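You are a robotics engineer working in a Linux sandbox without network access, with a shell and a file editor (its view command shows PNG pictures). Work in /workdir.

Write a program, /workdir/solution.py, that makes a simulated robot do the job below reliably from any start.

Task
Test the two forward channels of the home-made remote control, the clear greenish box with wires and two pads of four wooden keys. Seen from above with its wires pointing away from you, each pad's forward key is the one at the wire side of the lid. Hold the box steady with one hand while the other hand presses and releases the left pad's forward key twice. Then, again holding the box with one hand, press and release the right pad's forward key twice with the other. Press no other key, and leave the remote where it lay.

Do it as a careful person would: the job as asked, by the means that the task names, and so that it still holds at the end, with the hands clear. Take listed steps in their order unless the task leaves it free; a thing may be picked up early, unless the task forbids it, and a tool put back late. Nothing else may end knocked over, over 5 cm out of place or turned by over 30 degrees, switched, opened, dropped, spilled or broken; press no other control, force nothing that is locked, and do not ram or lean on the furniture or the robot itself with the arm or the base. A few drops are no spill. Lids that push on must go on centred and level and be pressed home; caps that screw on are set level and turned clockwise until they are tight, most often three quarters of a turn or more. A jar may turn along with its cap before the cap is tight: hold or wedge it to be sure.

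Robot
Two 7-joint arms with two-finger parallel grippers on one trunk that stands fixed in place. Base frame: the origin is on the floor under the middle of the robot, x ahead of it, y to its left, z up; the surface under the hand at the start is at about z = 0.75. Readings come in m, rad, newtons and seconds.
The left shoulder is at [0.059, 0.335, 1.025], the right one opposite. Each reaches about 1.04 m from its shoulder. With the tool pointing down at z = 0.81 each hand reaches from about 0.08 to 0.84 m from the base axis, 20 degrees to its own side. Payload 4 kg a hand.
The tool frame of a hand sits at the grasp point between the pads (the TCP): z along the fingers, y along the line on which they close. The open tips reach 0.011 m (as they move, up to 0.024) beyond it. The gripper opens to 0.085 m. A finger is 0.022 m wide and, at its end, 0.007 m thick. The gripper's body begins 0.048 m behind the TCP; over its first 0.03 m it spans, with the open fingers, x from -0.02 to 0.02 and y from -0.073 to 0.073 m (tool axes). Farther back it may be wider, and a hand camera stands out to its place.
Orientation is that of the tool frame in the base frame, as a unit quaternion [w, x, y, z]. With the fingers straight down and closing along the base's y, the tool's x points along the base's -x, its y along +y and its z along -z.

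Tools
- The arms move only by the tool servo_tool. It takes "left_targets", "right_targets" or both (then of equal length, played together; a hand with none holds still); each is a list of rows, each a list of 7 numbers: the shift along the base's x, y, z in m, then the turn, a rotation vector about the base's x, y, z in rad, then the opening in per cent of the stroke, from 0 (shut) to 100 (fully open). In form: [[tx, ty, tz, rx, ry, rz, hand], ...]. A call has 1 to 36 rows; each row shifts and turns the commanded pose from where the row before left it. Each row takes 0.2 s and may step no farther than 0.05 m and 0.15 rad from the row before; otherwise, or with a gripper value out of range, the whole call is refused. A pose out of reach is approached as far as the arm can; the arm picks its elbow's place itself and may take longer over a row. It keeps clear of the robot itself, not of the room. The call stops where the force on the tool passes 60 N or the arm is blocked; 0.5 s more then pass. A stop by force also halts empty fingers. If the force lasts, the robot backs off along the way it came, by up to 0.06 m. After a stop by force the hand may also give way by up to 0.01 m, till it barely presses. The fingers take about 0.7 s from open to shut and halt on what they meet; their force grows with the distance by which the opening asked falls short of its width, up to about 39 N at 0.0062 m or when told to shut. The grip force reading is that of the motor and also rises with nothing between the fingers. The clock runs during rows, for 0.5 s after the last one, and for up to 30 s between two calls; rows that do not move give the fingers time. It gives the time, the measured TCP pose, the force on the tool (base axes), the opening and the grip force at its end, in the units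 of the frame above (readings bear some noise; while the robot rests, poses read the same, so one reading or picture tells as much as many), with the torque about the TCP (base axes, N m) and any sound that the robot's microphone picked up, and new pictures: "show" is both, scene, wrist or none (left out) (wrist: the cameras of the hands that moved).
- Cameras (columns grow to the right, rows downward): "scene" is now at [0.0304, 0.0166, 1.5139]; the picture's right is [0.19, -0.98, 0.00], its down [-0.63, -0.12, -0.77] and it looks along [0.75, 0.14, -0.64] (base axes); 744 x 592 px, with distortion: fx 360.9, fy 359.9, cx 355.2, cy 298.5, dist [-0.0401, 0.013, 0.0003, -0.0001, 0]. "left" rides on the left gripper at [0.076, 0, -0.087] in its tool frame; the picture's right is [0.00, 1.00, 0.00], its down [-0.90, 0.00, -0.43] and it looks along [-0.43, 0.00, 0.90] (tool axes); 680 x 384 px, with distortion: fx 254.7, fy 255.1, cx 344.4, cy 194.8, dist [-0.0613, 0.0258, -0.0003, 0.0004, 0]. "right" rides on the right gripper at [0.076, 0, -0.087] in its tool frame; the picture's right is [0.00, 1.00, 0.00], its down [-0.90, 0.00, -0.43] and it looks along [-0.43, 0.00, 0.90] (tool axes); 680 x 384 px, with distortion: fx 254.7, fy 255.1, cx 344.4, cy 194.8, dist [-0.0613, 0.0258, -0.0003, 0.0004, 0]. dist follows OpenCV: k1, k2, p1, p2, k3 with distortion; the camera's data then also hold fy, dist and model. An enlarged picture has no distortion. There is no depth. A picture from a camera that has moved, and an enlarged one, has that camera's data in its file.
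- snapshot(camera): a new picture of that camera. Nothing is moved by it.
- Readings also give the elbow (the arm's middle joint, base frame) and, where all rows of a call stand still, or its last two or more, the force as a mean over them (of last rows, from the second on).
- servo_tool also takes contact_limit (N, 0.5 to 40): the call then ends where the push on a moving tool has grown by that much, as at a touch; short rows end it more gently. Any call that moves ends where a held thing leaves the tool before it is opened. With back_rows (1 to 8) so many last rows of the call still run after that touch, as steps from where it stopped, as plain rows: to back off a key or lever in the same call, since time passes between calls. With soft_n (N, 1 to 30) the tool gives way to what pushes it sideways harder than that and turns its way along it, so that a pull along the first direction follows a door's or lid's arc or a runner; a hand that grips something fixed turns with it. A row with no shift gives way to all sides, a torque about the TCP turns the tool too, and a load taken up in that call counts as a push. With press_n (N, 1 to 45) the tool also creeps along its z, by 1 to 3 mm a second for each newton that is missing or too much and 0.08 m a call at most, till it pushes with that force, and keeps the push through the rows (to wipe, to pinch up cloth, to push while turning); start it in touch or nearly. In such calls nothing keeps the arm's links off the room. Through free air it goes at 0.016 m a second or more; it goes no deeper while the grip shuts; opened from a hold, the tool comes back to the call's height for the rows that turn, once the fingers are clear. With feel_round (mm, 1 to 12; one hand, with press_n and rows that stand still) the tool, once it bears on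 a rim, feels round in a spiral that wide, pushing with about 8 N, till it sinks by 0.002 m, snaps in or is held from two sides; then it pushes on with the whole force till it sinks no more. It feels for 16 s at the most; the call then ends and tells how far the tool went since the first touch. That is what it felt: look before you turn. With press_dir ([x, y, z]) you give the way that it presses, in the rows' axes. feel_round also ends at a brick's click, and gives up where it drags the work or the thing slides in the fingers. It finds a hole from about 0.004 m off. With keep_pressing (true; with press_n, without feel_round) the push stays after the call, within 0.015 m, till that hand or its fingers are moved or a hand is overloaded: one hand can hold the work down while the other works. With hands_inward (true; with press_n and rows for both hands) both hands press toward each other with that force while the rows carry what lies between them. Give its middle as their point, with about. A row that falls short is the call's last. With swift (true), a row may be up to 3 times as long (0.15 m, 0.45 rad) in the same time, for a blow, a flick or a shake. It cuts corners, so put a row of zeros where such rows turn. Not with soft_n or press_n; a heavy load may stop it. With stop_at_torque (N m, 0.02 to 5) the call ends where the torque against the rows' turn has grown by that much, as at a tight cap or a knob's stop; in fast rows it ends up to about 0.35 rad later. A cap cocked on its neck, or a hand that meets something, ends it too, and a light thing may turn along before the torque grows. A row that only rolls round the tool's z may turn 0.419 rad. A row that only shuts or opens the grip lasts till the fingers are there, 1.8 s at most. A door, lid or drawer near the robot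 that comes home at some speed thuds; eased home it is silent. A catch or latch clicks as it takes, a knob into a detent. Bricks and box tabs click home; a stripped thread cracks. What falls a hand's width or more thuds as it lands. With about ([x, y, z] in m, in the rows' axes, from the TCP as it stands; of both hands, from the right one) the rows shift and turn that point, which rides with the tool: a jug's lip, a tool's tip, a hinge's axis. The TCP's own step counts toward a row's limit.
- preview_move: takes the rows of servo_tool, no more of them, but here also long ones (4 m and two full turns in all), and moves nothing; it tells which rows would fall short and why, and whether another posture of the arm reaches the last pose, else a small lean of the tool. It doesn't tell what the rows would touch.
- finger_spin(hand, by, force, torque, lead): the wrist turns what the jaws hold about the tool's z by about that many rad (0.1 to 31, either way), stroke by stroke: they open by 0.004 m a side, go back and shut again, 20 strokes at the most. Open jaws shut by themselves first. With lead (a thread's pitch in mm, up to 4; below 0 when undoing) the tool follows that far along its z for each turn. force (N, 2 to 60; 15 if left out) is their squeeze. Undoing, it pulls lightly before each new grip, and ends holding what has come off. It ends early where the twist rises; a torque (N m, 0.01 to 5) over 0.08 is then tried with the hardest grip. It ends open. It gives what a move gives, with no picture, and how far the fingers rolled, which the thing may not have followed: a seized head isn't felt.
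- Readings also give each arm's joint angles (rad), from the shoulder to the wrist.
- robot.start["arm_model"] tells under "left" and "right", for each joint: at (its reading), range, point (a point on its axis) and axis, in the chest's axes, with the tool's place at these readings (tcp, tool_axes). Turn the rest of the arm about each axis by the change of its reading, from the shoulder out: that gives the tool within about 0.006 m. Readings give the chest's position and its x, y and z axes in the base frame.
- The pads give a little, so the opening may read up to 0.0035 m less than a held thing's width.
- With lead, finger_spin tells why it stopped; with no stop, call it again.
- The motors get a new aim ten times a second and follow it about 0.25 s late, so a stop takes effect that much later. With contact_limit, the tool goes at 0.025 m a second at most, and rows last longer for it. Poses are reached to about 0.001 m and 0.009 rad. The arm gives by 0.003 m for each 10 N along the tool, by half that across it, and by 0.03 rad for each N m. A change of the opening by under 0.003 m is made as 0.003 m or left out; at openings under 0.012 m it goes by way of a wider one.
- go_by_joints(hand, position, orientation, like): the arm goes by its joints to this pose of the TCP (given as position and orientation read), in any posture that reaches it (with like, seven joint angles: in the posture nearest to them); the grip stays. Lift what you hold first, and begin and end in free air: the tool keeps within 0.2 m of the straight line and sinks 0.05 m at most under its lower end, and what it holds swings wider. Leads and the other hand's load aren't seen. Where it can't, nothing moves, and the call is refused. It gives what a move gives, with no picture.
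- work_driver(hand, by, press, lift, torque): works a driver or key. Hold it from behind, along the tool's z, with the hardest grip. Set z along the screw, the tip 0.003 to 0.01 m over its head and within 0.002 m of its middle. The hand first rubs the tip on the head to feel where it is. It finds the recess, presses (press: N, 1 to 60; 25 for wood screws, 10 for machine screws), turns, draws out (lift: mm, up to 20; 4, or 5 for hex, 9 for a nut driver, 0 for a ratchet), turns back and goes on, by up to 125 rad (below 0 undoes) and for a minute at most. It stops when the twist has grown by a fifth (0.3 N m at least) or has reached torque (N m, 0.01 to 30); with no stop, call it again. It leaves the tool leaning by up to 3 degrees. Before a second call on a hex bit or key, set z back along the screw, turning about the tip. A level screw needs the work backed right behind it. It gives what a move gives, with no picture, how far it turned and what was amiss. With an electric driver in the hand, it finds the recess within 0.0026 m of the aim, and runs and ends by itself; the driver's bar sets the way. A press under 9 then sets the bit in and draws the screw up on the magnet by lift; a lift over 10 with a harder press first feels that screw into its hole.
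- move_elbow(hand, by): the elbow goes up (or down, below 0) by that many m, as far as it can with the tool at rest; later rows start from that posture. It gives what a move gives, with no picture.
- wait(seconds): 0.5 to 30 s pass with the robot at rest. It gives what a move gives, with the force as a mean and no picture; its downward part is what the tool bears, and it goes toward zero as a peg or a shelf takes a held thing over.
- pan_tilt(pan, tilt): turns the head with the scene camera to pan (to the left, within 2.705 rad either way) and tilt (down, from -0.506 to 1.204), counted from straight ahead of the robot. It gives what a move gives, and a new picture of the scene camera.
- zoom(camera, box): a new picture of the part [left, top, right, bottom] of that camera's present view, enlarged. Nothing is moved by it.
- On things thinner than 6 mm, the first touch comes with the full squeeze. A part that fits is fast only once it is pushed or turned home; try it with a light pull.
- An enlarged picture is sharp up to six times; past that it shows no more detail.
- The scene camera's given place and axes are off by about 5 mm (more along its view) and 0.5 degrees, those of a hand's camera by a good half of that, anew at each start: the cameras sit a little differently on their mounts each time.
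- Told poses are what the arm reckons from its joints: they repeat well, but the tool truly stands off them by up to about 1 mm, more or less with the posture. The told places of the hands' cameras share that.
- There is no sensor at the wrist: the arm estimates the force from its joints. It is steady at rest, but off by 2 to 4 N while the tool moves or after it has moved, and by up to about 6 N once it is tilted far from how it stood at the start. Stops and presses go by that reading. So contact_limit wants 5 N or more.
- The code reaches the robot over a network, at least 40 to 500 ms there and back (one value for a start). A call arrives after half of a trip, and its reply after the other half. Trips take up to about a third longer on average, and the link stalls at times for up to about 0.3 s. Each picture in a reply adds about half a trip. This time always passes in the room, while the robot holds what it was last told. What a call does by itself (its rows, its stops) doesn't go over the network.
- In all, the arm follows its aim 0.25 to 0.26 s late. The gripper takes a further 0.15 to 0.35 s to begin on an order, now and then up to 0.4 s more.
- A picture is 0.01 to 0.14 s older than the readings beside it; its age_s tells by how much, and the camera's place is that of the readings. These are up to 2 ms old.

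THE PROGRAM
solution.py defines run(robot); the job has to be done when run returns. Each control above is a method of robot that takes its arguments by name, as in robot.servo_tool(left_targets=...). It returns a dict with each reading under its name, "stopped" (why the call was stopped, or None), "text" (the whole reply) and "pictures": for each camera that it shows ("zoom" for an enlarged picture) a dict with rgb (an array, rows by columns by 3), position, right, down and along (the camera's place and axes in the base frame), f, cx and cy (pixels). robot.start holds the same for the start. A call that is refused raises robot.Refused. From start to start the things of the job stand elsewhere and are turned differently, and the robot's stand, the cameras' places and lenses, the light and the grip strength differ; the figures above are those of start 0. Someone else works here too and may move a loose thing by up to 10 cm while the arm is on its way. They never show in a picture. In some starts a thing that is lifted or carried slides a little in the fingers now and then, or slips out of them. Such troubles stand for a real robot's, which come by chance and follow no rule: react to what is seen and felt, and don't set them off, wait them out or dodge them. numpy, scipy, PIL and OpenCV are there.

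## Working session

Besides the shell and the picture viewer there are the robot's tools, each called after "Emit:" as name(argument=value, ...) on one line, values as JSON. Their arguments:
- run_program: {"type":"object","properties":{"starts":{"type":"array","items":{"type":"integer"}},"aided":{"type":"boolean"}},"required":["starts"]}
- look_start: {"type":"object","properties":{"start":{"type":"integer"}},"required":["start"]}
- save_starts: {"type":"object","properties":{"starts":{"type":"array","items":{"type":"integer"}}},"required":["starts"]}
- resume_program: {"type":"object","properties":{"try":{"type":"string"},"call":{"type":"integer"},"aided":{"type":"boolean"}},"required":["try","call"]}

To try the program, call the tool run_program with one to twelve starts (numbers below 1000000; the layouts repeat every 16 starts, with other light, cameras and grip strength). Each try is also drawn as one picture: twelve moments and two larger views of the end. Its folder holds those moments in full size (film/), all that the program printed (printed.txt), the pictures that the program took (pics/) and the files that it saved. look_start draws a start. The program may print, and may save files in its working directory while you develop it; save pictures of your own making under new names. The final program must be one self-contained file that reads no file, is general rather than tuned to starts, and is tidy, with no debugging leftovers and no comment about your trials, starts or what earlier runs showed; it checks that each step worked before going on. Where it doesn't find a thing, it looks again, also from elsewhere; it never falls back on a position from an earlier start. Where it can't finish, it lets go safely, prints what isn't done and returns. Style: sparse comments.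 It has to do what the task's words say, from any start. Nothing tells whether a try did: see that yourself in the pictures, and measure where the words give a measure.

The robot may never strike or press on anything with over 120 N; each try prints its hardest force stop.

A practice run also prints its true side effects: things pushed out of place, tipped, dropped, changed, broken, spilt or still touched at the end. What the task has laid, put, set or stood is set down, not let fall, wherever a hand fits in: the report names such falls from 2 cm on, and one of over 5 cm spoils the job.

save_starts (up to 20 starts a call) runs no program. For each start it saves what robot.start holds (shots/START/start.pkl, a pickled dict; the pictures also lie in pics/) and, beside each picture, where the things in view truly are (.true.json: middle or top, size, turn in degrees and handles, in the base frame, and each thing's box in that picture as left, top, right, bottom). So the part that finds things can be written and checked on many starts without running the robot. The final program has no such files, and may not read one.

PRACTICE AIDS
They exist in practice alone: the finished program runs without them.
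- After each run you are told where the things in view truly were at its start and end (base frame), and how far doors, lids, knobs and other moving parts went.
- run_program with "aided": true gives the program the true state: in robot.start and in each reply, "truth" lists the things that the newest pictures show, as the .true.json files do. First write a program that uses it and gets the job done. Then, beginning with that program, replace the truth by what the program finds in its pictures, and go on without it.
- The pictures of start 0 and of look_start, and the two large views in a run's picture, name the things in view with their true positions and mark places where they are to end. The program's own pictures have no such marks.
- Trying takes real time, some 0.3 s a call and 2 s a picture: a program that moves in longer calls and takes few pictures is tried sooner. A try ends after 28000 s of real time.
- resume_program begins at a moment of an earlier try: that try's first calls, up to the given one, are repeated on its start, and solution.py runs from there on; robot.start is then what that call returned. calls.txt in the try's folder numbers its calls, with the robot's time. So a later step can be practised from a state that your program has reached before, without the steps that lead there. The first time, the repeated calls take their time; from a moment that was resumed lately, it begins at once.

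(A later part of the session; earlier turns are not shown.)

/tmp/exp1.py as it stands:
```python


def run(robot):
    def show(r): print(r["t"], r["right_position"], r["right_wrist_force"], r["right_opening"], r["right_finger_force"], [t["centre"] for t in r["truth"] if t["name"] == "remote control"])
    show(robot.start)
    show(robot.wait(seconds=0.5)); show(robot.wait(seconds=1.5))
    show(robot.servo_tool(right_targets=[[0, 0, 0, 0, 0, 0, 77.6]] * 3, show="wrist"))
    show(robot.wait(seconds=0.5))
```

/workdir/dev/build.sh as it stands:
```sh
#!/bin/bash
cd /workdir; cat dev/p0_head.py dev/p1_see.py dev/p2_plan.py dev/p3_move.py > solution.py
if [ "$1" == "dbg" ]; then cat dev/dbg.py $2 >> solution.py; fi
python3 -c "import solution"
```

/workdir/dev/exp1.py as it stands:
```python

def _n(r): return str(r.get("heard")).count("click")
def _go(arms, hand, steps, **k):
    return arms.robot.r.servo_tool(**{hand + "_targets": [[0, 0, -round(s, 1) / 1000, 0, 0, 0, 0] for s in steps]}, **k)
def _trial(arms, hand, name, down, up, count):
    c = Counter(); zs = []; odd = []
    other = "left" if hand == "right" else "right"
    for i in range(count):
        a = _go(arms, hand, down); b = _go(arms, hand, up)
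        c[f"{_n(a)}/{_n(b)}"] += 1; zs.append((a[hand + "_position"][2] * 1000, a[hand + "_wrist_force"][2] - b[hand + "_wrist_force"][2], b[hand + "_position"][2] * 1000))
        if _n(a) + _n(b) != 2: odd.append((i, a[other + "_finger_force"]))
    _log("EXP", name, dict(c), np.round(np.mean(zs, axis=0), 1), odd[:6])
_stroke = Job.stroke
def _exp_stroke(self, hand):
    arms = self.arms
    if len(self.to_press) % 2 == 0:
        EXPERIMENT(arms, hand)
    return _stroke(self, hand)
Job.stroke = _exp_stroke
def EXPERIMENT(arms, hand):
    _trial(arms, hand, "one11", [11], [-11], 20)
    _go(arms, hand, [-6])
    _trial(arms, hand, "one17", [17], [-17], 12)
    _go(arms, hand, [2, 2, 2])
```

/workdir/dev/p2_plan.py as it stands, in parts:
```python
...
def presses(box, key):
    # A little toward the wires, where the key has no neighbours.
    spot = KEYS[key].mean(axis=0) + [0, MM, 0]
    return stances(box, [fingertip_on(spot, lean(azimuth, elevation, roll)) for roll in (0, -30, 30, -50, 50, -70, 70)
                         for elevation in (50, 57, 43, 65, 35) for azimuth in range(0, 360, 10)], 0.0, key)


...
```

```bash
cd /workdir; for d in runs/033_*; do echo "== $d"; grep -E "^EXP|## choose" $d/log.txt | uniq | cut -c1-200; done
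```

```text
== runs/033_start0
## choose ('left forward', 0.07200000000000001, 'l(99,38,0)', 'r(219,50,30)', 50.1)
EXP one11 {'2/0': 20} [800.9   3.5 810. ] []
EXP one17 {'2/0': 12} [800.9   3.2 816.1] []
## choose ('right forward', 0.07200000000000001, 'l(99,38,0)', 'r(229,57,50)', 10.9)
EXP one11 {'2/0': 20} [800.5   4.8 808. ] []
EXP one17 {'2/0': 12} [800.5   5.4 814.2] []
== runs/033_start11
## choose ('left forward', 0.07200000000000001, 'r(248,38,0)', 'l(138,43,-30)', 52.4)
EXP one11 {'2/0': 20} [799.5   4.8 805.8] []
EXP one17 {'2/0': 11, '4/0': 1} [799.7   4.  812.9] [(3, 20.6)]
## choose ('right forward', 0.07200000000000001, 'r(248,38,0)', 'l(128,35,-30)', 8.3)
EXP one11 {'2/0': 20} [798.2   4.6 804.1] []
EXP one17 {'2/0': 12} [798.    5.6 810.3] []
== runs/033_start13
## choose ('left forward', 0.07200000000000001, 'r(228,38,0)', 'l(138,65,0)', 40.4)
## choose ('left forward', 0.07200000000000001, 'r(227,38,0)', 'l(137,65,0)', 40.4)
EXP one11 {'2/0': 17, '2/2': 3} [802.    5.4 807.3] [(12, 22.7), (17, 22.5), (19, 22.4)]
EXP one17 {'2/0': 8, '2/2': 1, '4/0': 3} [802.1   5.3 814.4] [(4, 22.8), (9, 22.1), (10, 21.8), (11, 22.4)]
## choose ('left forward', 0.07200000000000001, 'r(228,38,0)', 'l(138,65,0)', 40.4)
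## choose ('left forward', 0.07200000000000001, 'r(227,38,0)', 'l(137,65,0)', 40.4)
EXP one11 {'2/0': 20} [802.    5.4 808. ] []
EXP one17 {'2/0': 9, '4/0': 2, '4/2': 1} [802.    5.4 813.4] [(6, 16.9), (10, 17.7), (11, 16.9)]
## choose ('right forward', 0.07200000000000001, 'r(227,38,0)', 'l(97,35,30)', 7.5)
EXP one11 {'2/0': 20} [798.    4.7 805.2] []
EXP one17 {'2/0': 12} [798.1   4.8 811.2] []
== runs/033_start2
## choose ('left forward', 0.07200000000000001, 'r(183,38,0)', 'l(103,50,-50)', 9.0)
## choose ('left forward', 0.07200000000000001, 'r(184,38,0)', 'l(104,50,-50)', 9.0)
EXP one11 {'2/0': 20} [800.9   5.1 808.5] []
EXP one17 {'2/0': 12} [800.9   4.6 814.1] []
## choose ('right forward', 0.07200000000000001, 'r(184,38,0)', 'l(134,50,-50)', 35.3)
EXP one11 {'2/0': 20} [801.1   4.8 808.2] []
EXP one17 {'2/0': 12} [801.1   3.8 814.2] []
== runs/033_start3
## choose ('left forward', 0.07200000000000001, 'r(239,38,0)', 'l(149,65,0)', 40.4)
EXP one11 {'2/0': 19, '2/2': 1} [803.    8.  808.2] [(7, 20.8)]
EXP one17 {'2/2': 12} [803.    7.6 813.9] [(0, 20.1), (1, 20.3), (2, 20.5), (3, 20.7), (4, 21.1), (5, 21.1)]
## choose ('right forward', 0.07200000000000001, 'r(238,38,0)', 'l(108,35,30)', 7.5)
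EXP one11 {'2/0': 20} [798.7   6.3 805.8] []
EXP one17 {'2/0': 12} [798.6   5.8 812.1] []
== runs/033_start5
## choose ('left forward', 0.07200000000000001, 'l(136,38,0)', 'r(196,50,50)', 43.3)
EXP one11 {'2/0': 20} [799.6   3.2 807.4] []
EXP one17 {'2/0': 11, '4/0': 1} [799.7   2.8 813.2] [(9, 17.2)]
## choose ('right forward', 0.07200000000000001, 'l(136,38,0)', 'r(236,50,30)', 8.2)
EXP one11 {'2/0': 20} [800.2   3.6 806.9] []
EXP one17 {'2/0': 12} [800.1   4.  813.1] []
== runs/033_start7
## choose ('left forward', 0.07200000000000001, 'r(249,38,0)', 'l(159,57,0)', 42.5)
## choose ('left forward', 0.07200000000000001, 'r(250,38,0)', 'l(160,57,0)', 42.5)
EXP one11 {'2/2': 19, '2/0': 1} [801.3   5.8 805.6] [(0, 15.5), (1, 15.5), (2, 15.5), (3, 16.0), (4, 15.7), (5, 15.1)]
EXP one17 {'2/2': 4, '4/2': 5, '4/0': 3} [801.4   5.  814. ] [(0, 15.6), (1, 16.0), (2, 15.5), (3, 15.5), (4, 15.4), (5, 15.8)]
## choose ('right forward', 0.07200000000000001, 'r(250,38,0)', 'l(120,35,30)', 7.5)
EXP one11 {'2/0': 20} [798.    4.9 805.2] []
EXP one17 {'2/0': 12} [798.1   3.8 811.9] []
== runs/033_start8
## choose ('left forward', 0.07200000000000001, 'r(251,38,0)', 'l(161,57,0)', 42.5)
EXP one11 {'2/0': 8, '2/2': 12} [801.4   5.8 806.4] [(5, 15.9), (6, 20.5), (7, 20.0), (8, 20.8), (10, 20.2), (12, 20.6)]
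EXP one17 {'2/0': 2, '4/0': 8, '2/2': 2} [802.1   2.3 818.1] [(1, 19.8), (2, 19.8), (3, 20.7), (4, 20.2), (5, 20.3), (7, 20.3)]
## choose ('left forward', 0.07200000000000001, 'r(251,38,0)', 'l(161,57,0)', 42.5)
EXP one11 {'2/0': 8, '2/2': 12} [801.3   6.1 806.3] [(7, 16.9), (9, 16.9), (10, 20.8), (11, 20.6), (12, 20.3), (13, 20.5)]
EXP one17 {'2/2': 5, '2/0': 4, '4/1': 1, '2/1': 2} [801.3   5.8 812.2] [(0, 20.4), (1, 20.3), (4, 20.0), (5, 20.7), (8, 20.1), (9, 20.1)]
## choose ('right forward', 0.07200000000000001, 'r(250,38,0)', 'l(120,35,30)', 7.5)
EXP one11 {'2/0': 20} [798.    4.2 805.2] []
EXP one17 {'2/0': 12} [798.    4.1 811.1] []
```

```bash
cd /workdir; for s in 7 8 13; do python3 - <<E
import re
L=open('runs/033_start$s/calls.txt').read().split('\n')
t=[(int(l.split()[0]),float(l.split()[1]),l) for l in L if l.strip()]
print($s,[l for _,_,l in t if len(l.split())>4][:5])
E
done; grep -h -i "stop\|force" runs/033_start{7,8,13}/log.txt | cut -c1-250 | head
sed -i 's/for roll in (0, -30, 30, -50, 50, -70, 70)/for roll in (-30, 30, -50, 50, -70, 70)/' dev/p2_plan.py
python3 - <<'E'
s=open('/workdir/dev/exp1.py').read()
s=s.replace('''c[f"{_n(a)}/{_n(b)}"] += 1''','''c[f"{_n(a)}/{_n(b)}" + ("STOP" if a["stopped"] or b["stopped"] else "")] += 1''')
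s=s[:s.index('def EXPERIMENT')]+'''def EXPERIMENT(arms, hand):
    _trial(arms, hand, "one12", [12], [-12], 30)
'''
open('/workdir/dev/exp1.py','w').write(s)
E
dev/build.sh dbg dev/exp1.py
```

```text
7 []
8 []
13 []
37 t140.3 sink<stroke<_exp_stroke l [0.8617, 0.122, 0.8015] F [0.7, -0.1, 2.4] Fo [4.8, -3.1, 1.9] op 0.0 20.1 15.2 J [ 0.2  1.1 -0.1  0.9  0.   0.5  0.1]  ['heard: click, click', 'stops so far: 1, the hardest at 60 N']
38 t143.0 sink<stroke<_exp_stroke l [0.8616, 0.1221, 0.8107] F [1.6, -0.9, -0.5] Fo [4.7, -3.1, 2.1] op 0.0 22.5 15.5 J [ 0.2  1.1 -0.1  0.9  0.   0.6  0.1]  ['stops so far: 1, the hardest at 60 N']
39 t147.4 sink<stroke<_exp_stroke l [0.8612, 0.122, 0.8016] F [1.1, -0.8, 2.5] Fo [5.2, -3.5, 1.5] op 0.0 20.5 15.2 J [ 0.2  1.1 -0.1  0.9  0.   0.5  0.1]  ['heard: click, click', 'stops so far: 1, the hardest at 60 N']
40 t150.1 sink<stroke<_exp_stroke l [0.8614, 0.1221, 0.8116] F [0.9, 0.3, 0.5] Fo [4.9, -3.5, 1.9] op 0.0 22.5 16.1 J [ 0.2  1.1 -0.1  0.9  0.   0.6  0.1]  ['stops so far: 1, the hardest at 60 N']
41 t151.1 move<withdraw<test_key l [0.861, 0.1221, 0.8117] F [0.7, -0.3, -0.2] Fo [4.8, -3.6, 1.6] op 0.0 21.9 15.9 J [ 0.2  1.1 -0.1  0.9  0.   0.6  0.1]  ['stops so far: 1, the hardest at 60 N']
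42 t153.4 move<withdraw<test_key l [0.8148, 0.1369, 0.9027] F [1.3, -0.9, 0.9] Fo [4.1, -4.3, 2.2] op 0.0 23.1 15.0 J [ 0.2  0.9 -0.1  1.1  0.   0.6  0.1]  ['stops so far: 1, the hardest at 60 N']
43 t156.5 move<withdraw<test_key l [0.5796, 0.3603, 0.981] F [1.0, -2.0, 1.7] Fo [5.0, -3.6, 2.4] op 0.0 22.3 15.4 J [-0.1  0.3 -0.   1.8 -0.   0.6  0.1]  ['stops so far: 1, the hardest at 60 N']
44 t158.9 set_fingers<withdraw<test_key l [0.5799, 0.3601, 0.9808] F [1.1, -2.1, 1.5] Fo [5.3, -3.5, 2.3] op 0.0851 0.1 15.3 J [-0.1  0.3 -0.   1.8 -0.   0.6  0.1]  ['stops so far: 1, the hardest at 60 N']
46 t163.4 move<advance<test_key l [0.7995, 0.1304, 0.8768] F [-1.0, 1.7, 1.0] Fo [5.9, -2.5, 2.9] op 0.0851 0.0 15.7 J [-0.5  1.3 -1.1  1.1  0.3  0.5  1.6]  ['stops so far: 1, the hardest at 60 N']
50 t168.9 set_fingers<test_key l [0.799, 0.1307, 0.8763] F [-0.2, 1.3, 0.0] Fo [5.8, -2.5, 3.1] op 0.0 24.4 15.7 J [-0.5  1.3 -1.1  1.2  0.3  0.5  1.6]  ['stops so far: 1, the hardest at 60 N']
```

Emit:
run_program(starts=[1,3,4,6,7,8,9,10,12,13,14,15], aided=true)

```text
start 1: the program ran to its end; ended at 299 s after 187 calls; force stops 0; side effects: none; picture: runs/034_start1/film.png
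truly, at the start (base frame, m): remote control middle [0.738, -0.174, 0.76], turned 165.0 degrees; left pad forward key middle [0.763, -0.201, 0.775], slid to -0.0 (shut 0.0, open 0.002); right pad forward key middle [0.699, -0.185, 0.775], slid to -0.0 (shut 0.0, open 0.002); green and black wire middle [0.651, -0.3, 0.753]; blue and red wire middle [0.651, -0.298, 0.753]; blue and red wire middle [0.676, -0.273, 0.753]; green and black wire middle [0.677, -0.271, 0.754]; far gear motor middle [0.681, -0.263, 0.755], turned -25.0 degrees; near gear motor middle [0.638, -0.195, 0.755], turned 6.0 degrees; far gear motor flag middle [0.69, -0.243, 0.755], turned to -0.0 degrees (shut 0.0, open 360.0); far small motor middle [0.702, -0.26, 0.758], turned -16.0 degrees; spare motor middle [0.735, -0.41, 0.758], turned -30.0 degrees; near small motor middle [0.659, -0.197, 0.758], turned -12.0 degrees; near small motor flag middle [0.66, -0.192, 0.758], turned to -0.0 degrees (shut 0.0, open 360.0); near gear motor flag middle [0.636, -0.173, 0.755], turned to 0.0 degrees (shut 0.0, open 360.0); right pad outer key middle [0.691, -0.168, 0.775], slid to -0.0 (shut 0.0, open 0.002)
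truly, at the end (base frame, m): remote control middle [0.738, -0.175, 0.76], turned 166.0 degrees; left pad forward key middle [0.764, -0.201, 0.775], slid to -0.0 (shut 0.0, open 0.002); right pad forward key middle [0.699, -0.186, 0.775], slid to -0.0 (shut 0.0, open 0.002); green and black wire middle [0.652, -0.3, 0.753]; blue and red wire middle [0.651, -0.299, 0.753]; blue and red wire middle [0.676, -0.273, 0.753]; green and black wire middle [0.677, -0.271, 0.754]; far gear motor middle [0.681, -0.263, 0.755], turned -25.0 degrees; far small motor middle [0.702, -0.26, 0.758], turned -16.0 degrees; far small motor flag middle [0.703, -0.255, 0.758], turned to -0.0 degrees (shut 0.0, open 360.0); spare motor middle [0.735, -0.41, 0.758], turned -30.0 degrees; craft stick offcut middle [0.725, 0.302, 0.751], turned 10.0 degrees; spare motor shaft middle [0.744, -0.394, 0.758], turned to -0.0 degrees (shut 0.0, open 360.0); near gear motor middle [0.638, -0.195, 0.755], turned 6.0 degrees; wire snippet middle [0.715, -0.469, 0.751], turned -20.0 degrees; near small motor middle [0.659, -0.197, 0.758], turned -12.0 degrees
truly, parts that move: left pad forward key slides from 0 (shut) to 2 (open) mm: -0 at the start, -0 to 1.5 on the way, -0 at the end; right pad forward key slides from 0 (shut) to 2 (open) mm: -0 at the start, -0 to 1.5 on the way, -0 at the end; far gear motor flag turns from 0 (shut) to 360 (open) degrees: -0 at the start, -0 to 24376.1 on the way, 24376.1 at the end; near small motor flag turns from 0 (shut) to 360 (open) degrees: -0 at the start, -0 to -0 on the way, -0 at the end; near gear motor flag turns from 0 (shut) to 360 (open) degrees: 0 at the start, 0 to 0 on the way, 0 at the end; right pad outer key slides from 0 (shut) to 2 (open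) mm: -0 at the start, -0 to -0 on the way, -0 at the end; far small motor flag turns from 0 (shut) to 360 (open) degrees: -0 at the start, -0 to -0 on the way, -0 at the end; right pad reverse key slides from 0 (shut) to 2 (open) mm: -0 at the start, -0 to -0 on the way, -0 at the end
Both forward keys have been pressed and released twice.
The remote lies 2 mm from where it lay.

start 3: the program ran to its end; ended at 241 s after 181 calls; force stops 0; side effects: none; picture: runs/034_start3/film.png
truly, at the start (base frame, m): remote control middle [0.758, -0.026, 0.76], turned -121.0 degrees; right pad forward key middle [0.758, -0.066, 0.775], slid to -0.0 (shut 0.0, open 0.002); craft stick offcut middle [0.775, 0.352, 0.751], turned 10.0 degrees; lithium cell middle [0.74, -0.015, 0.759], turned -121.0 degrees; near gear motor middle [0.751, -0.128, 0.755], turned 79.0 degrees; right pad outer key middle [0.739, -0.069, 0.775], slid to -0.0 (shut 0.0, open 0.002); craft stick middle [0.84, 0.235, 0.751], turned -87.0 degrees; right pad reverse key middle [0.734, -0.051, 0.775], slid to -0.0 (shut 0.0, open 0.002); near small motor flag middle [0.753, -0.106, 0.758], turned to -0.0 degrees (shut 0.0, open 360.0); near small motor middle [0.758, -0.108, 0.758], turned 61.0 degrees; craft stick middle [0.847, 0.262, 0.751], turned -80.0 degrees; remote control lid middle [0.757, -0.024, 0.77], turned to -0.0 degrees (shut 0.0, open 125.0); craft stick middle [0.84, 0.316, 0.751], turned -82.0 degrees; craft stick middle [0.854, 0.289, 0.751], turned -87.0 degrees; spare motor middle [0.785, -0.361, 0.758], turned -30.0 degrees; lithium cell middle [0.826, -0.265, 0.761], turned -89.0 degrees
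truly, at the end (base frame, m): remote control middle [0.759, -0.025, 0.76], turned -121.0 degrees; left pad forward key middle [0.792, -0.008, 0.775], slid to -0.0 (shut 0.0, open 0.002); right pad forward key middle [0.759, -0.065, 0.775], slid to -0.0 (shut 0.0, open 0.002); spare motor middle [0.785, -0.361, 0.758], turned -30.0 degrees; spare motor middle [0.79, -0.46, 0.758], turned -110.0 degrees; lithium cell middle [0.826, -0.265, 0.761], turned -89.0 degrees; wire snippet middle [0.776, -0.525, 0.751], turned -120.0 degrees; solder coil middle [0.84, -0.39, 0.754], turned -90.0 degrees; craft stick middle [0.84, 0.316, 0.751], turned -82.0 degrees; near gear motor flag middle [0.729, -0.124, 0.755], turned to 20060.7 degrees (shut 0.0, open 360.0); cardboard plate middle [0.85, 0.44, 0.751], turned -86.0 degrees; near gear motor middle [0.751, -0.128, 0.755], turned 79.0 degrees; craft stick middle [0.854, 0.289, 0.751], turned -87.0 degrees; cell tray middle [0.85, -0.265, 0.757], turned -90.0 degrees; craft stick middle [0.847, 0.262, 0.751], turned -80.0 degrees; craft stick middle [0.84, 0.235, 0.751], turned -87.0 degrees
truly, parts that move: right pad forward key slides from 0 (shut) to 2 (open) mm: -0 at the start, -0 to 1.5 on the way, -0 at the end; right pad outer key slides from 0 (shut) to 2 (open) mm: -0 at the start, -0 to -0 on the way, -0 at the end; right pad reverse key slides from 0 (shut) to 2 (open) mm: -0 at the start, -0 to -0 on the way, -0 at the end; near small motor flag turns from 0 (shut) to 360 (open) degrees: -0 at the start, -0 to -0 on the way, -0 at the end; remote control lid turns from 0 (shut) to 125 (open) degrees: -0 at the start, -0 to -0 on the way, -0 at the end; left pad forward key slides from 0 (shut) to 2 (open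) mm: -0 at the start, -0 to 1.5 on the way, -0 at the end; near gear motor flag turns from 0 (shut) to 360 (open) degrees: 0 at the start, 0 to 20060.7 on the way, 20060.7 at the end; right pad inner key slides from 0 (shut) to 2 (open) mm: -0 at the start, -0 to -0 on the way, -0 at the end
Both forward keys have been pressed and released twice.
The remote lies 2 mm from where it lay.

start 4: the program ran to its end; ended at 219 s after 181 calls; force stops 0; side effects: none; picture: runs/034_start4/film.png
truly, at the start (base frame, m): remote control middle [0.711, -0.048, 0.76], turned 26.0 degrees; left pad forward key middle [0.674, -0.045, 0.775], slid to -0.0 (shut 0.0, open 0.002); left pad outer key middle [0.666, -0.062, 0.775], slid to -0.0 (shut 0.0, open 0.002); left pad reverse key middle [0.685, -0.069, 0.775], slid to -0.0 (shut 0.0, open 0.002); left pad inner key middle [0.692, -0.051, 0.775], slid to -0.0 (shut 0.0, open 0.002); spare motor middle [0.735, -0.31, 0.758], turned -30.0 degrees; remote control lid middle [0.711, -0.05, 0.77], turned to -0.0 degrees (shut 0.0, open 125.0); lithium cell middle [0.721, -0.067, 0.759], turned 26.0 degrees; lithium cell middle [0.776, -0.215, 0.761], turned -89.0 degrees; green and black wire middle [0.693, 0.104, 0.753]; blue and red wire middle [0.694, 0.103, 0.753]; right pad inner key middle [0.728, -0.032, 0.775], slid to -0.0 (shut 0.0, open 0.002); right pad reverse key middle [0.744, -0.039, 0.775], slid to -0.0 (shut 0.0, open 0.002); blue and red wire middle [0.692, 0.067, 0.753]; green and black wire middle [0.693, 0.065, 0.754]; spare motor middle [0.74, -0.41, 0.758], turned -110.0 degrees
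truly, at the end (base frame, m): remote control middle [0.711, -0.047, 0.76], turned 26.0 degrees; left pad forward key middle [0.673, -0.044, 0.775], slid to -0.0 (shut 0.0, open 0.002); right pad forward key middle [0.733, -0.014, 0.775], slid to -0.0 (shut 0.0, open 0.002); craft stick offcut middle [0.725, 0.402, 0.751], turned 10.0 degrees; spare motor middle [0.735, -0.31, 0.758], turned -30.0 degrees; spare motor middle [0.74, -0.41, 0.758], turned -110.0 degrees; solder coil middle [0.79, -0.34, 0.754], turned -90.0 degrees; craft stick middle [0.79, 0.366, 0.751], turned -82.0 degrees; craft stick middle [0.797, 0.312, 0.751], turned -80.0 degrees; craft stick middle [0.79, 0.285, 0.751], turned -87.0 degrees; craft stick middle [0.804, 0.339, 0.751], turned -87.0 degrees; lithium cell middle [0.776, -0.215, 0.761], turned -89.0 degrees; cardboard plate middle [0.8, 0.49, 0.751], turned -86.0 degrees; cell tray middle [0.8, -0.215, 0.757], turned -90.0 degrees; pliers middle [0.755, -0.582, 0.756], turned -78.0 degrees; green and black wire middle [0.693, 0.104, 0.753]
truly, parts that move: left pad forward key slides from 0 (shut) to 2 (open) mm: -0 at the start, -0 to 1.5 on the way, -0 at the end; left pad outer key slides from 0 (shut) to 2 (open) mm: -0 at the start, -0 to -0 on the way, -0 at the end; left pad reverse key slides from 0 (shut) to 2 (open) mm: -0 at the start, -0 to -0 on the way, -0 at the end; left pad inner key slides from 0 (shut) to 2 (open) mm: -0 at the start, -0 to -0 on the way, -0 at the end; remote control lid turns from 0 (shut) to 125 (open) degrees: -0 at the start, -0 to -0 on the way, -0 at the end; right pad inner key slides from 0 (shut) to 2 (open) mm: -0 at the start, -0 to -0 on the way, -0 at the end; right pad reverse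 key slides from 0 (shut) to 2 (open) mm: -0 at the start, -0 to -0 on the way, -0 at the end; right pad forward key slides from 0 (shut) to 2 (open) mm: -0 at the start, -0 to 1.5 on the way, -0 at the end
Both forward keys have been pressed and released twice.
The remote lies 1 mm from where it lay.

start 6: the program ran to its end; ended at 207 s after 187 calls; force stops 0; side effects: none; picture: runs/034_start6/film.png
truly, at the start (base frame, m): remote control middle [0.722, -0.104, 0.76], turned 22.0 degrees; left pad forward key middle [0.685, -0.098, 0.775], slid to -0.0 (shut 0.0, open 0.002); green and black wire middle [0.714, 0.048, 0.753]; blue and red wire middle [0.715, 0.048, 0.753]; blue and red wire middle [0.711, 0.012, 0.753]; green and black wire middle [0.711, 0.01, 0.754]; far small motor middle [0.698, -0.014, 0.758], turned -159.0 degrees; far gear motor middle [0.713, 0.001, 0.755], turned -167.0 degrees; left pad outer key middle [0.677, -0.115, 0.775], slid to -0.0 (shut 0.0, open 0.002); left pad inner key middle [0.703, -0.106, 0.775], slid to -0.0 (shut 0.0, open 0.002); left pad reverse key middle [0.695, -0.123, 0.775], slid to -0.0 (shut 0.0, open 0.002); right pad inner key middle [0.74, -0.089, 0.775], slid to -0.0 (shut 0.0, open 0.002); remote control lid middle [0.722, -0.106, 0.77], turned to -0.0 degrees (shut 0.0, open 125.0); near small motor middle [0.771, -0.038, 0.758], turned -155.0 degrees; right pad outer key middle [0.763, -0.08, 0.775], slid to -0.0 (shut 0.0, open 0.002); craft stick middle [0.79, 0.235, 0.751], turned -87.0 degrees
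truly, at the end (base frame, m): remote control middle [0.722, -0.104, 0.76], turned 22.0 degrees; left pad forward key middle [0.685, -0.098, 0.775], slid to -0.0 (shut 0.0, open 0.002); right pad forward key middle [0.746, -0.072, 0.775], slid to -0.0 (shut 0.0, open 0.002); spare motor middle [0.735, -0.36, 0.758], turned -30.0 degrees; craft stick offcut middle [0.725, 0.352, 0.751], turned 10.0 degrees; spare motor middle [0.74, -0.46, 0.758], turned -110.0 degrees; lithium cell middle [0.776, -0.265, 0.761], turned -89.0 degrees; solder coil middle [0.79, -0.39, 0.754], turned -90.0 degrees; craft stick middle [0.79, 0.316, 0.751], turned -82.0 degrees; cardboard plate middle [0.8, 0.44, 0.751], turned -86.0 degrees; craft stick middle [0.804, 0.289, 0.751], turned -87.0 degrees; cell tray middle [0.8, -0.265, 0.757], turned -90.0 degrees; craft stick middle [0.797, 0.262, 0.751], turned -80.0 degrees; craft stick offcut middle [0.725, 0.55, 0.751], turned -18.0 degrees; left pad outer key middle [0.677, -0.115, 0.775], slid to -0.0 (shut 0.0, open 0.002); left pad reverse key middle [0.695, -0.123, 0.775], slid to -0.0 (shut 0.0, open 0.002)
truly, parts that move: left pad forward key slides from 0 (shut) to 2 (open) mm: -0 at the start, -0 to 1.5 on the way, -0 at the end; left pad outer key slides from 0 (shut) to 2 (open) mm: -0 at the start, -0 to -0 on the way, -0 at the end; left pad inner key slides from 0 (shut) to 2 (open) mm: -0 at the start, -0 to -0 on the way, -0 at the end; left pad reverse key slides from 0 (shut) to 2 (open) mm: -0 at the start, -0 to -0 on the way, -0 at the end; right pad inner key slides from 0 (shut) to 2 (open) mm: -0 at the start, -0 to -0 on the way, -0 at the end; remote control lid turns from 0 (shut) to 125 (open) degrees: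 -0 at the start, -0 to -0 on the way, -0 at the end; right pad outer key slides from 0 (shut) to 2 (open) mm: -0 at the start, -0 to -0 on the way, -0 at the end; right pad forward key slides from 0 (shut) to 2 (open) mm: -0 at the start, -0 to 1.5 on the way, -0 at the end
Both forward keys have been pressed and released twice.
The remote lies 1 mm from where it lay.

start 7: the program ran to its end; ended at 265 s after 187 calls; force stops 0; side effects: none; picture: runs/034_start7/film.png
truly, at the start (base frame, m): remote control middle [0.835, 0.096, 0.76], turned -110.0 degrees; left pad forward key middle [0.864, 0.119, 0.775], slid to -0.0 (shut 0.0, open 0.002); right pad forward key middle [0.842, 0.057, 0.775], slid to -0.0 (shut 0.0, open 0.002); right pad outer key middle [0.824, 0.05, 0.775], slid to -0.0 (shut 0.0, open 0.002); right pad reverse key middle [0.816, 0.067, 0.775], slid to -0.0 (shut 0.0, open 0.002); near gear motor middle [0.847, -0.005, 0.755], turned 90.0 degrees; lithium cell middle [0.826, -0.265, 0.761], turned -89.0 degrees; near small motor middle [0.85, 0.016, 0.758], turned 72.0 degrees; right pad inner key middle [0.833, 0.073, 0.775], slid to -0.0 (shut 0.0, open 0.002); lithium cell middle [0.814, 0.104, 0.759], turned -110.0 degrees; remote control lid middle [0.833, 0.098, 0.77], turned to -0.0 degrees (shut 0.0, open 125.0); cell tray middle [0.85, -0.265, 0.757], turned -90.0 degrees; spare motor middle [0.785, -0.361, 0.758], turned -30.0 degrees; left pad inner key middle [0.846, 0.112, 0.775], slid to -0.0 (shut 0.0, open 0.002); lithium cell middle [0.874, -0.265, 0.761], turned -89.0 degrees; left pad reverse key middle [0.839, 0.129, 0.775], slid to -0.0 (shut 0.0, open 0.002)
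truly, at the end (base frame, m): remote control middle [0.836, 0.098, 0.76], turned -110.0 degrees; left pad forward key middle [0.865, 0.121, 0.775], slid to -0.0 (shut 0.0, open 0.002); right pad forward key middle [0.843, 0.058, 0.775], slid to -0.0 (shut 0.0, open 0.002); spare motor middle [0.785, -0.361, 0.758], turned -30.0 degrees; craft stick offcut middle [0.775, 0.352, 0.751], turned 10.0 degrees; spare motor middle [0.79, -0.46, 0.758], turned -110.0 degrees; lithium cell middle [0.826, -0.265, 0.761], turned -89.0 degrees; solder coil middle [0.84, -0.39, 0.754], turned -90.0 degrees; craft stick middle [0.84, 0.316, 0.751], turned -82.0 degrees; cardboard plate middle [0.85, 0.44, 0.751], turned -86.0 degrees; cell tray middle [0.85, -0.265, 0.757], turned -90.0 degrees; craft stick middle [0.854, 0.289, 0.751], turned -87.0 degrees; craft stick middle [0.847, 0.262, 0.751], turned -80.0 degrees; craft stick middle [0.84, 0.235, 0.751], turned -87.0 degrees; lithium cell middle [0.874, -0.265, 0.761], turned -89.0 degrees; left pad reverse key middle [0.839, 0.131, 0.775], slid to -0.0 (shut 0.0, open 0.002)
truly, parts that move: left pad forward key slides from 0 (shut) to 2 (open) mm: -0 at the start, -0 to 1.5 on the way, -0 at the end; right pad forward key slides from 0 (shut) to 2 (open) mm: -0 at the start, -0 to 1.5 on the way, -0 at the end; right pad outer key slides from 0 (shut) to 2 (open) mm: -0 at the start, -0 to -0 on the way, -0 at the end; right pad reverse key slides from 0 (shut) to 2 (open) mm: -0 at the start, -0 to -0 on the way, -0 at the end; right pad inner key slides from 0 (shut) to 2 (open) mm: -0 at the start, -0 to -0 on the way, -0 at the end; remote control lid turns from 0 (shut) to 125 (open) degrees: -0 at the start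, -0 to -0 on the way, -0 at the end; left pad inner key slides from 0 (shut) to 2 (open) mm: -0 at the start, -0 to -0 on the way, -0 at the end; left pad reverse key slides from 0 (shut) to 2 (open) mm: -0 at the start, -0 to -0 on the way, -0 at the end
Both forward keys have been pressed and released twice.
The remote lies 2 mm from where it lay.

start 8: the program ran to its end; ended at 234 s after 187 calls; force stops 0; side effects: none; picture: runs/034_start8/film.png
truly, at the start (base frame, m): remote control middle [0.821, 0.105, 0.76], turned -109.0 degrees; left pad forward key middle [0.849, 0.129, 0.775], slid to -0.0 (shut 0.0, open 0.002); right pad forward key middle [0.829, 0.066, 0.775], slid to -0.0 (shut 0.0, open 0.002); spare motor middle [0.785, -0.361, 0.758], turned -30.0 degrees; lithium cell middle [0.826, -0.265, 0.761], turned -89.0 degrees; craft stick offcut middle [0.775, 0.352, 0.751], turned 10.0 degrees; cell tray middle [0.85, -0.265, 0.757], turned -90.0 degrees
truly, at the end (base frame, m): remote control middle [0.82, 0.106, 0.76], turned -109.0 degrees; left pad forward key middle [0.849, 0.13, 0.775], slid to -0.0 (shut 0.0, open 0.002); right pad forward key middle [0.828, 0.066, 0.775], slid to -0.0 (shut 0.0, open 0.002); craft stick offcut middle [0.775, 0.352, 0.751], turned 10.0 degrees; spare motor middle [0.785, -0.361, 0.758], turned -30.0 degrees; spare motor middle [0.79, -0.46, 0.758], turned -110.0 degrees; lithium cell middle [0.826, -0.265, 0.761], turned -89.0 degrees; solder coil middle [0.84, -0.39, 0.754], turned -90.0 degrees; craft stick middle [0.84, 0.316, 0.751], turned -82.0 degrees; cardboard plate middle [0.85, 0.44, 0.751], turned -86.0 degrees; cell tray middle [0.85, -0.265,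 0.757], turned -90.0 degrees; craft stick middle [0.854, 0.289, 0.751], turned -87.0 degrees; craft stick middle [0.847, 0.262, 0.751], turned -80.0 degrees; craft stick middle [0.84, 0.235, 0.751], turned -87.0 degrees; lithium cell middle [0.874, -0.265, 0.761], turned -89.0 degrees; left pad reverse key middle [0.824, 0.139, 0.775], slid to -0.0 (shut 0.0, open 0.002)
truly, parts that move: left pad forward key slides from 0 (shut) to 2 (open) mm: -0 at the start, -0 to 1.5 on the way, -0 at the end; right pad forward key slides from 0 (shut) to 2 (open) mm: -0 at the start, -0 to 1.5 on the way, -0 at the end; left pad reverse key slides from 0 (shut) to 2 (open) mm: -0 at the start, -0 to -0 on the way, -0 at the end; left pad outer key slides from 0 (shut) to 2 (open) mm: -0 at the start, -0 to -0 on the way, -0 at the end; left pad inner key slides from 0 (shut) to 2 (open) mm: -0 at the start, -0 to -0 on the way, -0 at the end; remote control lid turns from 0 (shut) to 125 (open) degrees: -0 at the start, -0 to -0 on the way, -0 at the end; right pad outer key slides from 0 (shut) to 2 (open) mm: -0 at the start, -0 to -0 on the way, -0 at the end; right pad reverse key slides from 0 (shut) to 2 (open) mm: -0 at the start, -0 to -0 on the way, -0 at the end
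Both forward keys have been pressed and released twice.
The remote lies 1 mm from where it lay.

start 9: the program ran to its end; ended at 212 s after 187 calls; force stops 0; side effects: none; picture: runs/034_start9/film.png
truly, at the start (base frame, m): remote control middle [0.817, 0.026, 0.76], turned 174.0 degrees; right pad forward key middle [0.78, 0.009, 0.775], slid to -0.0 (shut 0.0, open 0.002); craft stick offcut middle [0.775, 0.302, 0.751], turned 10.0 degrees; craft stick middle [0.84, 0.266, 0.751], turned -82.0 degrees; green and black wire middle [0.752, -0.112, 0.753]; blue and red wire middle [0.751, -0.111, 0.753]; spare motor middle [0.785, -0.41, 0.758], turned -30.0 degrees; cardboard plate middle [0.85, 0.39, 0.751], turned -86.0 degrees; lithium cell middle [0.826, -0.315, 0.761], turned -89.0 degrees; craft stick middle [0.854, 0.239, 0.751], turned -87.0 degrees; craft stick middle [0.847, 0.212, 0.751], turned -80.0 degrees; craft stick middle [0.84, 0.185, 0.751], turned -87.0 degrees; blue and red wire middle [0.772, -0.082, 0.753]; cell tray middle [0.85, -0.315, 0.757], turned -90.0 degrees; green and black wire middle [0.772, -0.079, 0.754]; far gear motor middle [0.775, -0.071, 0.755], turned -15.0 degrees
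truly, at the end (base frame, m): remote control middle [0.818, 0.026, 0.76], turned 175.0 degrees; left pad forward key middle [0.848, 0.004, 0.775], slid to -0.0 (shut 0.0, open 0.002); right pad forward key middle [0.781, 0.009, 0.775], slid to -0.0 (shut 0.0, open 0.002); spare motor middle [0.785, -0.41, 0.758], turned -30.0 degrees; craft stick offcut middle [0.775, 0.302, 0.751], turned 10.0 degrees; lithium cell middle [0.826, -0.315, 0.761], turned -89.0 degrees; craft stick offcut middle [0.775, 0.5, 0.751], turned -18.0 degrees; spare motor middle [0.79, -0.51, 0.758], turned -110.0 degrees; solder coil middle [0.84, -0.44, 0.754], turned -90.0 degrees; cell tray middle [0.85, -0.315, 0.757], turned -90.0 degrees; cardboard plate middle [0.85, 0.39, 0.751], turned -86.0 degrees; craft stick middle [0.84, 0.266, 0.751], turned -82.0 degrees; lithium cell middle [0.874, -0.315, 0.761], turned -89.0 degrees; green and black wire middle [0.752, -0.112, 0.753]; blue and red wire middle [0.751, -0.111, 0.753]; craft stick middle [0.854, 0.239, 0.751], turned -87.0 degrees
truly, parts that move: right pad forward key slides from 0 (shut) to 2 (open) mm: -0 at the start, -0 to 1.5 on the way, -0 at the end; left pad forward key slides from 0 (shut) to 2 (open) mm: -0 at the start, -0 to 1.5 on the way, -0 at the end; right pad outer key slides from 0 (shut) to 2 (open) mm: -0 at the start, -0 to -0 on the way, -0 at the end; right pad reverse key slides from 0 (shut) to 2 (open) mm: -0 at the start, -0 to -0 on the way, -0 at the end; right pad inner key slides from 0 (shut) to 2 (open) mm: -0 at the start, -0 to -0 on the way, -0 at the end; remote control lid turns from 0 (shut) to 125 (open) degrees: -0 at the start, -0 to -0 on the way, -0 at the end; near small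 motor flag turns from 0 (shut) to 360 (open) degrees: -0 at the start, -0 to -0 on the way, -0 at the end; left pad inner key slides from 0 (shut) to 2 (open) mm: -0 at the start, -0 to -0 on the way, -0 at the end
Both forward keys have been pressed and released twice.
The remote lies 2 mm from where it lay.

start 10: the program ran to its end; ended at 251 s after 181 calls; force stops 0; side effects: none; picture: runs/034_start10/film.png
truly, at the start (base frame, m): remote control middle [0.802, -0.008, 0.76], turned -65.0 degrees; left pad forward key middle [0.806, 0.029, 0.775], slid to -0.0 (shut 0.0, open 0.002); right pad forward key middle [0.835, -0.031, 0.775], slid to -0.0 (shut 0.0, open 0.002); craft stick offcut middle [0.825, 0.352, 0.751], turned 10.0 degrees; left pad outer key middle [0.789, 0.037, 0.775], slid to -0.0 (shut 0.0, open 0.002); left pad reverse key middle [0.782, 0.018, 0.775], slid to -0.0 (shut 0.0, open 0.002); left pad inner key middle [0.799, 0.011, 0.775], slid to -0.0 (shut 0.0, open 0.002); craft stick middle [0.89, 0.235, 0.751], turned -87.0 degrees; craft stick middle [0.897, 0.262, 0.751], turned -80.0 degrees; craft stick middle [0.89, 0.316, 0.751], turned -82.0 degrees; remote control lid middle [0.8, -0.008, 0.77], turned to -0.0 degrees (shut 0.0, open 125.0); lithium cell middle [0.782, -0.017, 0.759], turned -65.0 degrees; craft stick middle [0.904, 0.289, 0.751], turned -87.0 degrees; right pad inner key middle [0.818, -0.025, 0.775], slid to -0.0 (shut 0.0, open 0.002); right pad reverse key middle [0.81, -0.042, 0.775], slid to -0.0 (shut 0.0, open 0.002); right pad outer key middle [0.828, -0.048, 0.775], slid to -0.0 (shut 0.0, open 0.002)
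truly, at the end (base frame, m): remote control middle [0.802, -0.008, 0.76], turned -65.0 degrees; left pad forward key middle [0.806, 0.029, 0.775], slid to -0.0 (shut 0.0, open 0.002); right pad forward key middle [0.835, -0.031, 0.775], slid to -0.0 (shut 0.0, open 0.002); spare motor middle [0.835, -0.361, 0.758], turned -30.0 degrees; spare motor middle [0.84, -0.46, 0.758], turned -110.0 degrees; wire snippet middle [0.86, -0.33, 0.751], turned -70.0 degrees; wire snippet middle [0.826, -0.525, 0.751], turned -120.0 degrees; lithium cell middle [0.876, -0.265, 0.761], turned -89.0 degrees; solder coil middle [0.89, -0.39, 0.754], turned -90.0 degrees; craft stick middle [0.89, 0.316, 0.751], turned -82.0 degrees; cardboard plate middle [0.9, 0.44, 0.751], turned -86.0 degrees; cell tray middle [0.9, -0.265, 0.757], turned -90.0 degrees; craft stick middle [0.904, 0.289, 0.751], turned -87.0 degrees; craft stick middle [0.897, 0.262, 0.751], turned -80.0 degrees; craft stick middle [0.89, 0.235, 0.751], turned -87.0 degrees; lithium cell middle [0.924, -0.265, 0.761], turned -89.0 degrees
truly, parts that move: left pad forward key slides from 0 (shut) to 2 (open) mm: -0 at the start, -0 to 1.5 on the way, -0 at the end; right pad forward key slides from 0 (shut) to 2 (open) mm: -0 at the start, -0 to 1.5 on the way, -0 at the end; left pad outer key slides from 0 (shut) to 2 (open) mm: -0 at the start, -0 to -0 on the way, -0 at the end; left pad reverse key slides from 0 (shut) to 2 (open) mm: -0 at the start, -0 to -0 on the way, -0 at the end; left pad inner key slides from 0 (shut) to 2 (open) mm: -0 at the start, -0 to -0 on the way, -0 at the end; remote control lid turns from 0 (shut) to 125 (open) degrees: -0 at the start, -0 to -0 on the way, -0 at the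 end; right pad inner key slides from 0 (shut) to 2 (open) mm: -0 at the start, -0 to -0 on the way, -0 at the end; right pad reverse key slides from 0 (shut) to 2 (open) mm: -0 at the start, -0 to -0 on the way, -0 at the end
Both forward keys have been pressed and released twice.
The remote lies 1 mm from where it lay.

start 12: the program ran to its end; ended at 270 s after 187 calls; force stops 0; side effects: none; picture: runs/034_start12/film.png
truly, at the start (base frame, m): remote control middle [0.779, -0.067, 0.76], turned 32.0 degrees; left pad forward key middle [0.741, -0.067, 0.775], slid to -0.0 (shut 0.0, open 0.002); right pad forward key middle [0.798, -0.031, 0.775], slid to -0.0 (shut 0.0, open 0.002); spare motor middle [0.785, -0.361, 0.758], turned -30.0 degrees; spare motor middle [0.79, -0.46, 0.758], turned -110.0 degrees; lithium cell middle [0.826, -0.265, 0.761], turned -89.0 degrees; solder coil middle [0.84, -0.39, 0.754], turned -90.0 degrees; left pad outer key middle [0.736, -0.086, 0.775], slid to -0.0 (shut 0.0, open 0.002); cell tray middle [0.85, -0.265, 0.757], turned -90.0 degrees; left pad reverse key middle [0.755, -0.09, 0.775], slid to -0.0 (shut 0.0, open 0.002); lithium cell middle [0.874, -0.265, 0.761], turned -89.0 degrees; left pad inner key middle [0.76, -0.072, 0.775], slid to -0.0 (shut 0.0, open 0.002); remote control lid middle [0.779, -0.069, 0.77], turned to -0.0 degrees (shut 0.0, open 125.0); lithium cell middle [0.79, -0.086, 0.759], turned 32.0 degrees; brass tip cleaner middle [0.925, -0.365, 0.761], turned -90.0 degrees; right pad inner key middle [0.794, -0.05, 0.775], slid to -0.0 (shut 0.0, open 0.002)
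truly, at the end (base frame, m): remote control middle [0.778, -0.067, 0.76], turned 32.0 degrees; left pad forward key middle [0.741, -0.067, 0.775], slid to -0.0 (shut 0.0, open 0.002); right pad forward key middle [0.797, -0.032, 0.775], slid to -0.0 (shut 0.0, open 0.002); craft stick offcut middle [0.775, 0.352, 0.751], turned 10.0 degrees; spare motor middle [0.785, -0.361, 0.758], turned -30.0 degrees; spare motor middle [0.79, -0.46, 0.758], turned -110.0 degrees; lithium cell middle [0.826, -0.265, 0.761], turned -89.0 degrees; solder coil middle [0.84, -0.39, 0.754], turned -90.0 degrees; craft stick middle [0.84, 0.316, 0.751], turned -82.0 degrees; craft stick offcut middle [0.775, 0.55, 0.751], turned -18.0 degrees; cardboard plate middle [0.85, 0.44, 0.751], turned -86.0 degrees; craft stick middle [0.854, 0.289, 0.751], turned -87.0 degrees; cell tray middle [0.85, -0.265, 0.757], turned -90.0 degrees; craft stick middle [0.847, 0.262, 0.751], turned -80.0 degrees; craft stick middle [0.84, 0.235, 0.751], turned -87.0 degrees; wire snippet middle [0.829, -0.505, 0.751], turned 35.0 degrees
truly, parts that move: left pad forward key slides from 0 (shut) to 2 (open) mm: -0 at the start, -0 to 1.5 on the way, -0 at the end; right pad forward key slides from 0 (shut) to 2 (open) mm: -0 at the start, -0 to 1.5 on the way, -0 at the end; left pad outer key slides from 0 (shut) to 2 (open) mm: -0 at the start, -0 to -0 on the way, -0 at the end; left pad reverse key slides from 0 (shut) to 2 (open) mm: -0 at the start, -0 to -0 on the way, -0 at the end; left pad inner key slides from 0 (shut) to 2 (open) mm: -0 at the start, -0 to -0 on the way, -0 at the end; remote control lid turns from 0 (shut) to 125 (open) degrees: -0 at the start, -0 to -0 on the way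, -0 at the end; right pad inner key slides from 0 (shut) to 2 (open) mm: -0 at the start, -0 to -0 on the way, -0 at the end; right pad reverse key slides from 0 (shut) to 2 (open) mm: -0 at the start, -0 to -0 on the way, -0 at the end
Both forward keys have been pressed and released twice.
The remote lies 1 mm from where it lay.

start 13: the program ran to its end; ended at 267 s after 187 calls; force stops 0; side effects: none; picture: runs/034_start13/film.png
truly, at the start (base frame, m): remote control middle [0.712, -0.067, 0.76], turned -133.0 degrees; left pad forward key middle [0.748, -0.057, 0.775], slid to -0.0 (shut 0.0, open 0.002); right pad forward key middle [0.703, -0.107, 0.775], slid to -0.0 (shut 0.0, open 0.002); near gear motor flag middle [0.664, -0.156, 0.755], turned to 0.0 degrees (shut 0.0, open 360.0); near gear motor middle [0.684, -0.165, 0.755], turned 68.0 degrees; craft stick offcut middle [0.725, 0.352, 0.751], turned 10.0 degrees; right pad outer key middle [0.684, -0.106, 0.775], slid to -0.0 (shut 0.0, open 0.002); near small motor flag middle [0.691, -0.144, 0.758], turned to -0.0 degrees (shut 0.0, open 360.0); near small motor middle [0.695, -0.148, 0.758], turned 49.0 degrees; craft stick middle [0.79, 0.235, 0.751], turned -87.0 degrees; right pad reverse key middle [0.684, -0.087, 0.775], slid to -0.0 (shut 0.0, open 0.002); lithium cell middle [0.696, -0.052, 0.759], turned -133.0 degrees; craft stick middle [0.797, 0.262, 0.751], turned -80.0 degrees; right pad inner key middle [0.702, -0.088, 0.775], slid to -0.0 (shut 0.0, open 0.002); remote control lid middle [0.711, -0.065, 0.77], turned to -0.0 degrees (shut 0.0, open 125.0); left pad inner key middle [0.728, -0.057, 0.775], slid to -0.0 (shut 0.0, open 0.002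)
truly, at the end (base frame, m): remote control middle [0.712, -0.066, 0.76], turned -133.0 degrees; left pad forward key middle [0.748, -0.056, 0.775], slid to -0.0 (shut 0.0, open 0.002); right pad forward key middle [0.704, -0.106, 0.775], slid to -0.0 (shut 0.0, open 0.002); craft stick offcut middle [0.725, 0.352, 0.751], turned 10.0 degrees; spare motor middle [0.735, -0.36, 0.758], turned -30.0 degrees; wire snippet middle [0.715, -0.419, 0.751], turned -20.0 degrees; spare motor middle [0.74, -0.46, 0.758], turned -110.0 degrees; lithium cell middle [0.776, -0.265, 0.761], turned -89.0 degrees; solder coil middle [0.79, -0.39, 0.754], turned -90.0 degrees; craft stick middle [0.79, 0.316, 0.751], turned -82.0 degrees; near gear motor flag middle [0.663, -0.157, 0.755], turned to 20730.4 degrees (shut 0.0, open 360.0); near gear motor middle [0.684, -0.165, 0.755], turned 68.0 degrees; cardboard plate middle [0.8, 0.44, 0.751], turned -86.0 degrees; craft stick middle [0.804, 0.289, 0.751], turned -87.0 degrees; near small motor middle [0.695, -0.148, 0.758], turned 49.0 degrees; near small motor flag middle [0.691, -0.144, 0.758], turned to -0.0 degrees (shut 0.0, open 360.0)
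truly, parts that move: left pad forward key slides from 0 (shut) to 2 (open) mm: -0 at the start, -0 to 1.5 on the way, -0 at the end; right pad forward key slides from 0 (shut) to 2 (open) mm: -0 at the start, -0 to 1.5 on the way, -0 at the end; near gear motor flag turns from 0 (shut) to 360 (open) degrees: 0 at the start, 0 to 20730.4 on the way, 20730.4 at the end; right pad outer key slides from 0 (shut) to 2 (open) mm: -0 at the start, -0 to -0 on the way, -0 at the end; near small motor flag turns from 0 (shut) to 360 (open) degrees: -0 at the start, -0 to -0 on the way, -0 at the end; right pad reverse key slides from 0 (shut) to 2 (open) mm: -0 at the start, -0 to -0 on the way, -0 at the end; right pad inner key slides from 0 (shut) to 2 (open) mm: -0 at the start, -0 to -0 on the way, -0 at the end; remote control lid turns from 0 (shut) to 125 (open) degrees: -0 at the start, -0 to -0 on the way, -0 at the end
Both forward keys have been pressed and released twice.
The remote lies 2 mm from where it lay.

start 14: the program ran to its end; ended at 296 s after 187 calls; force stops 0; side effects: none; picture: runs/034_start14/film.png
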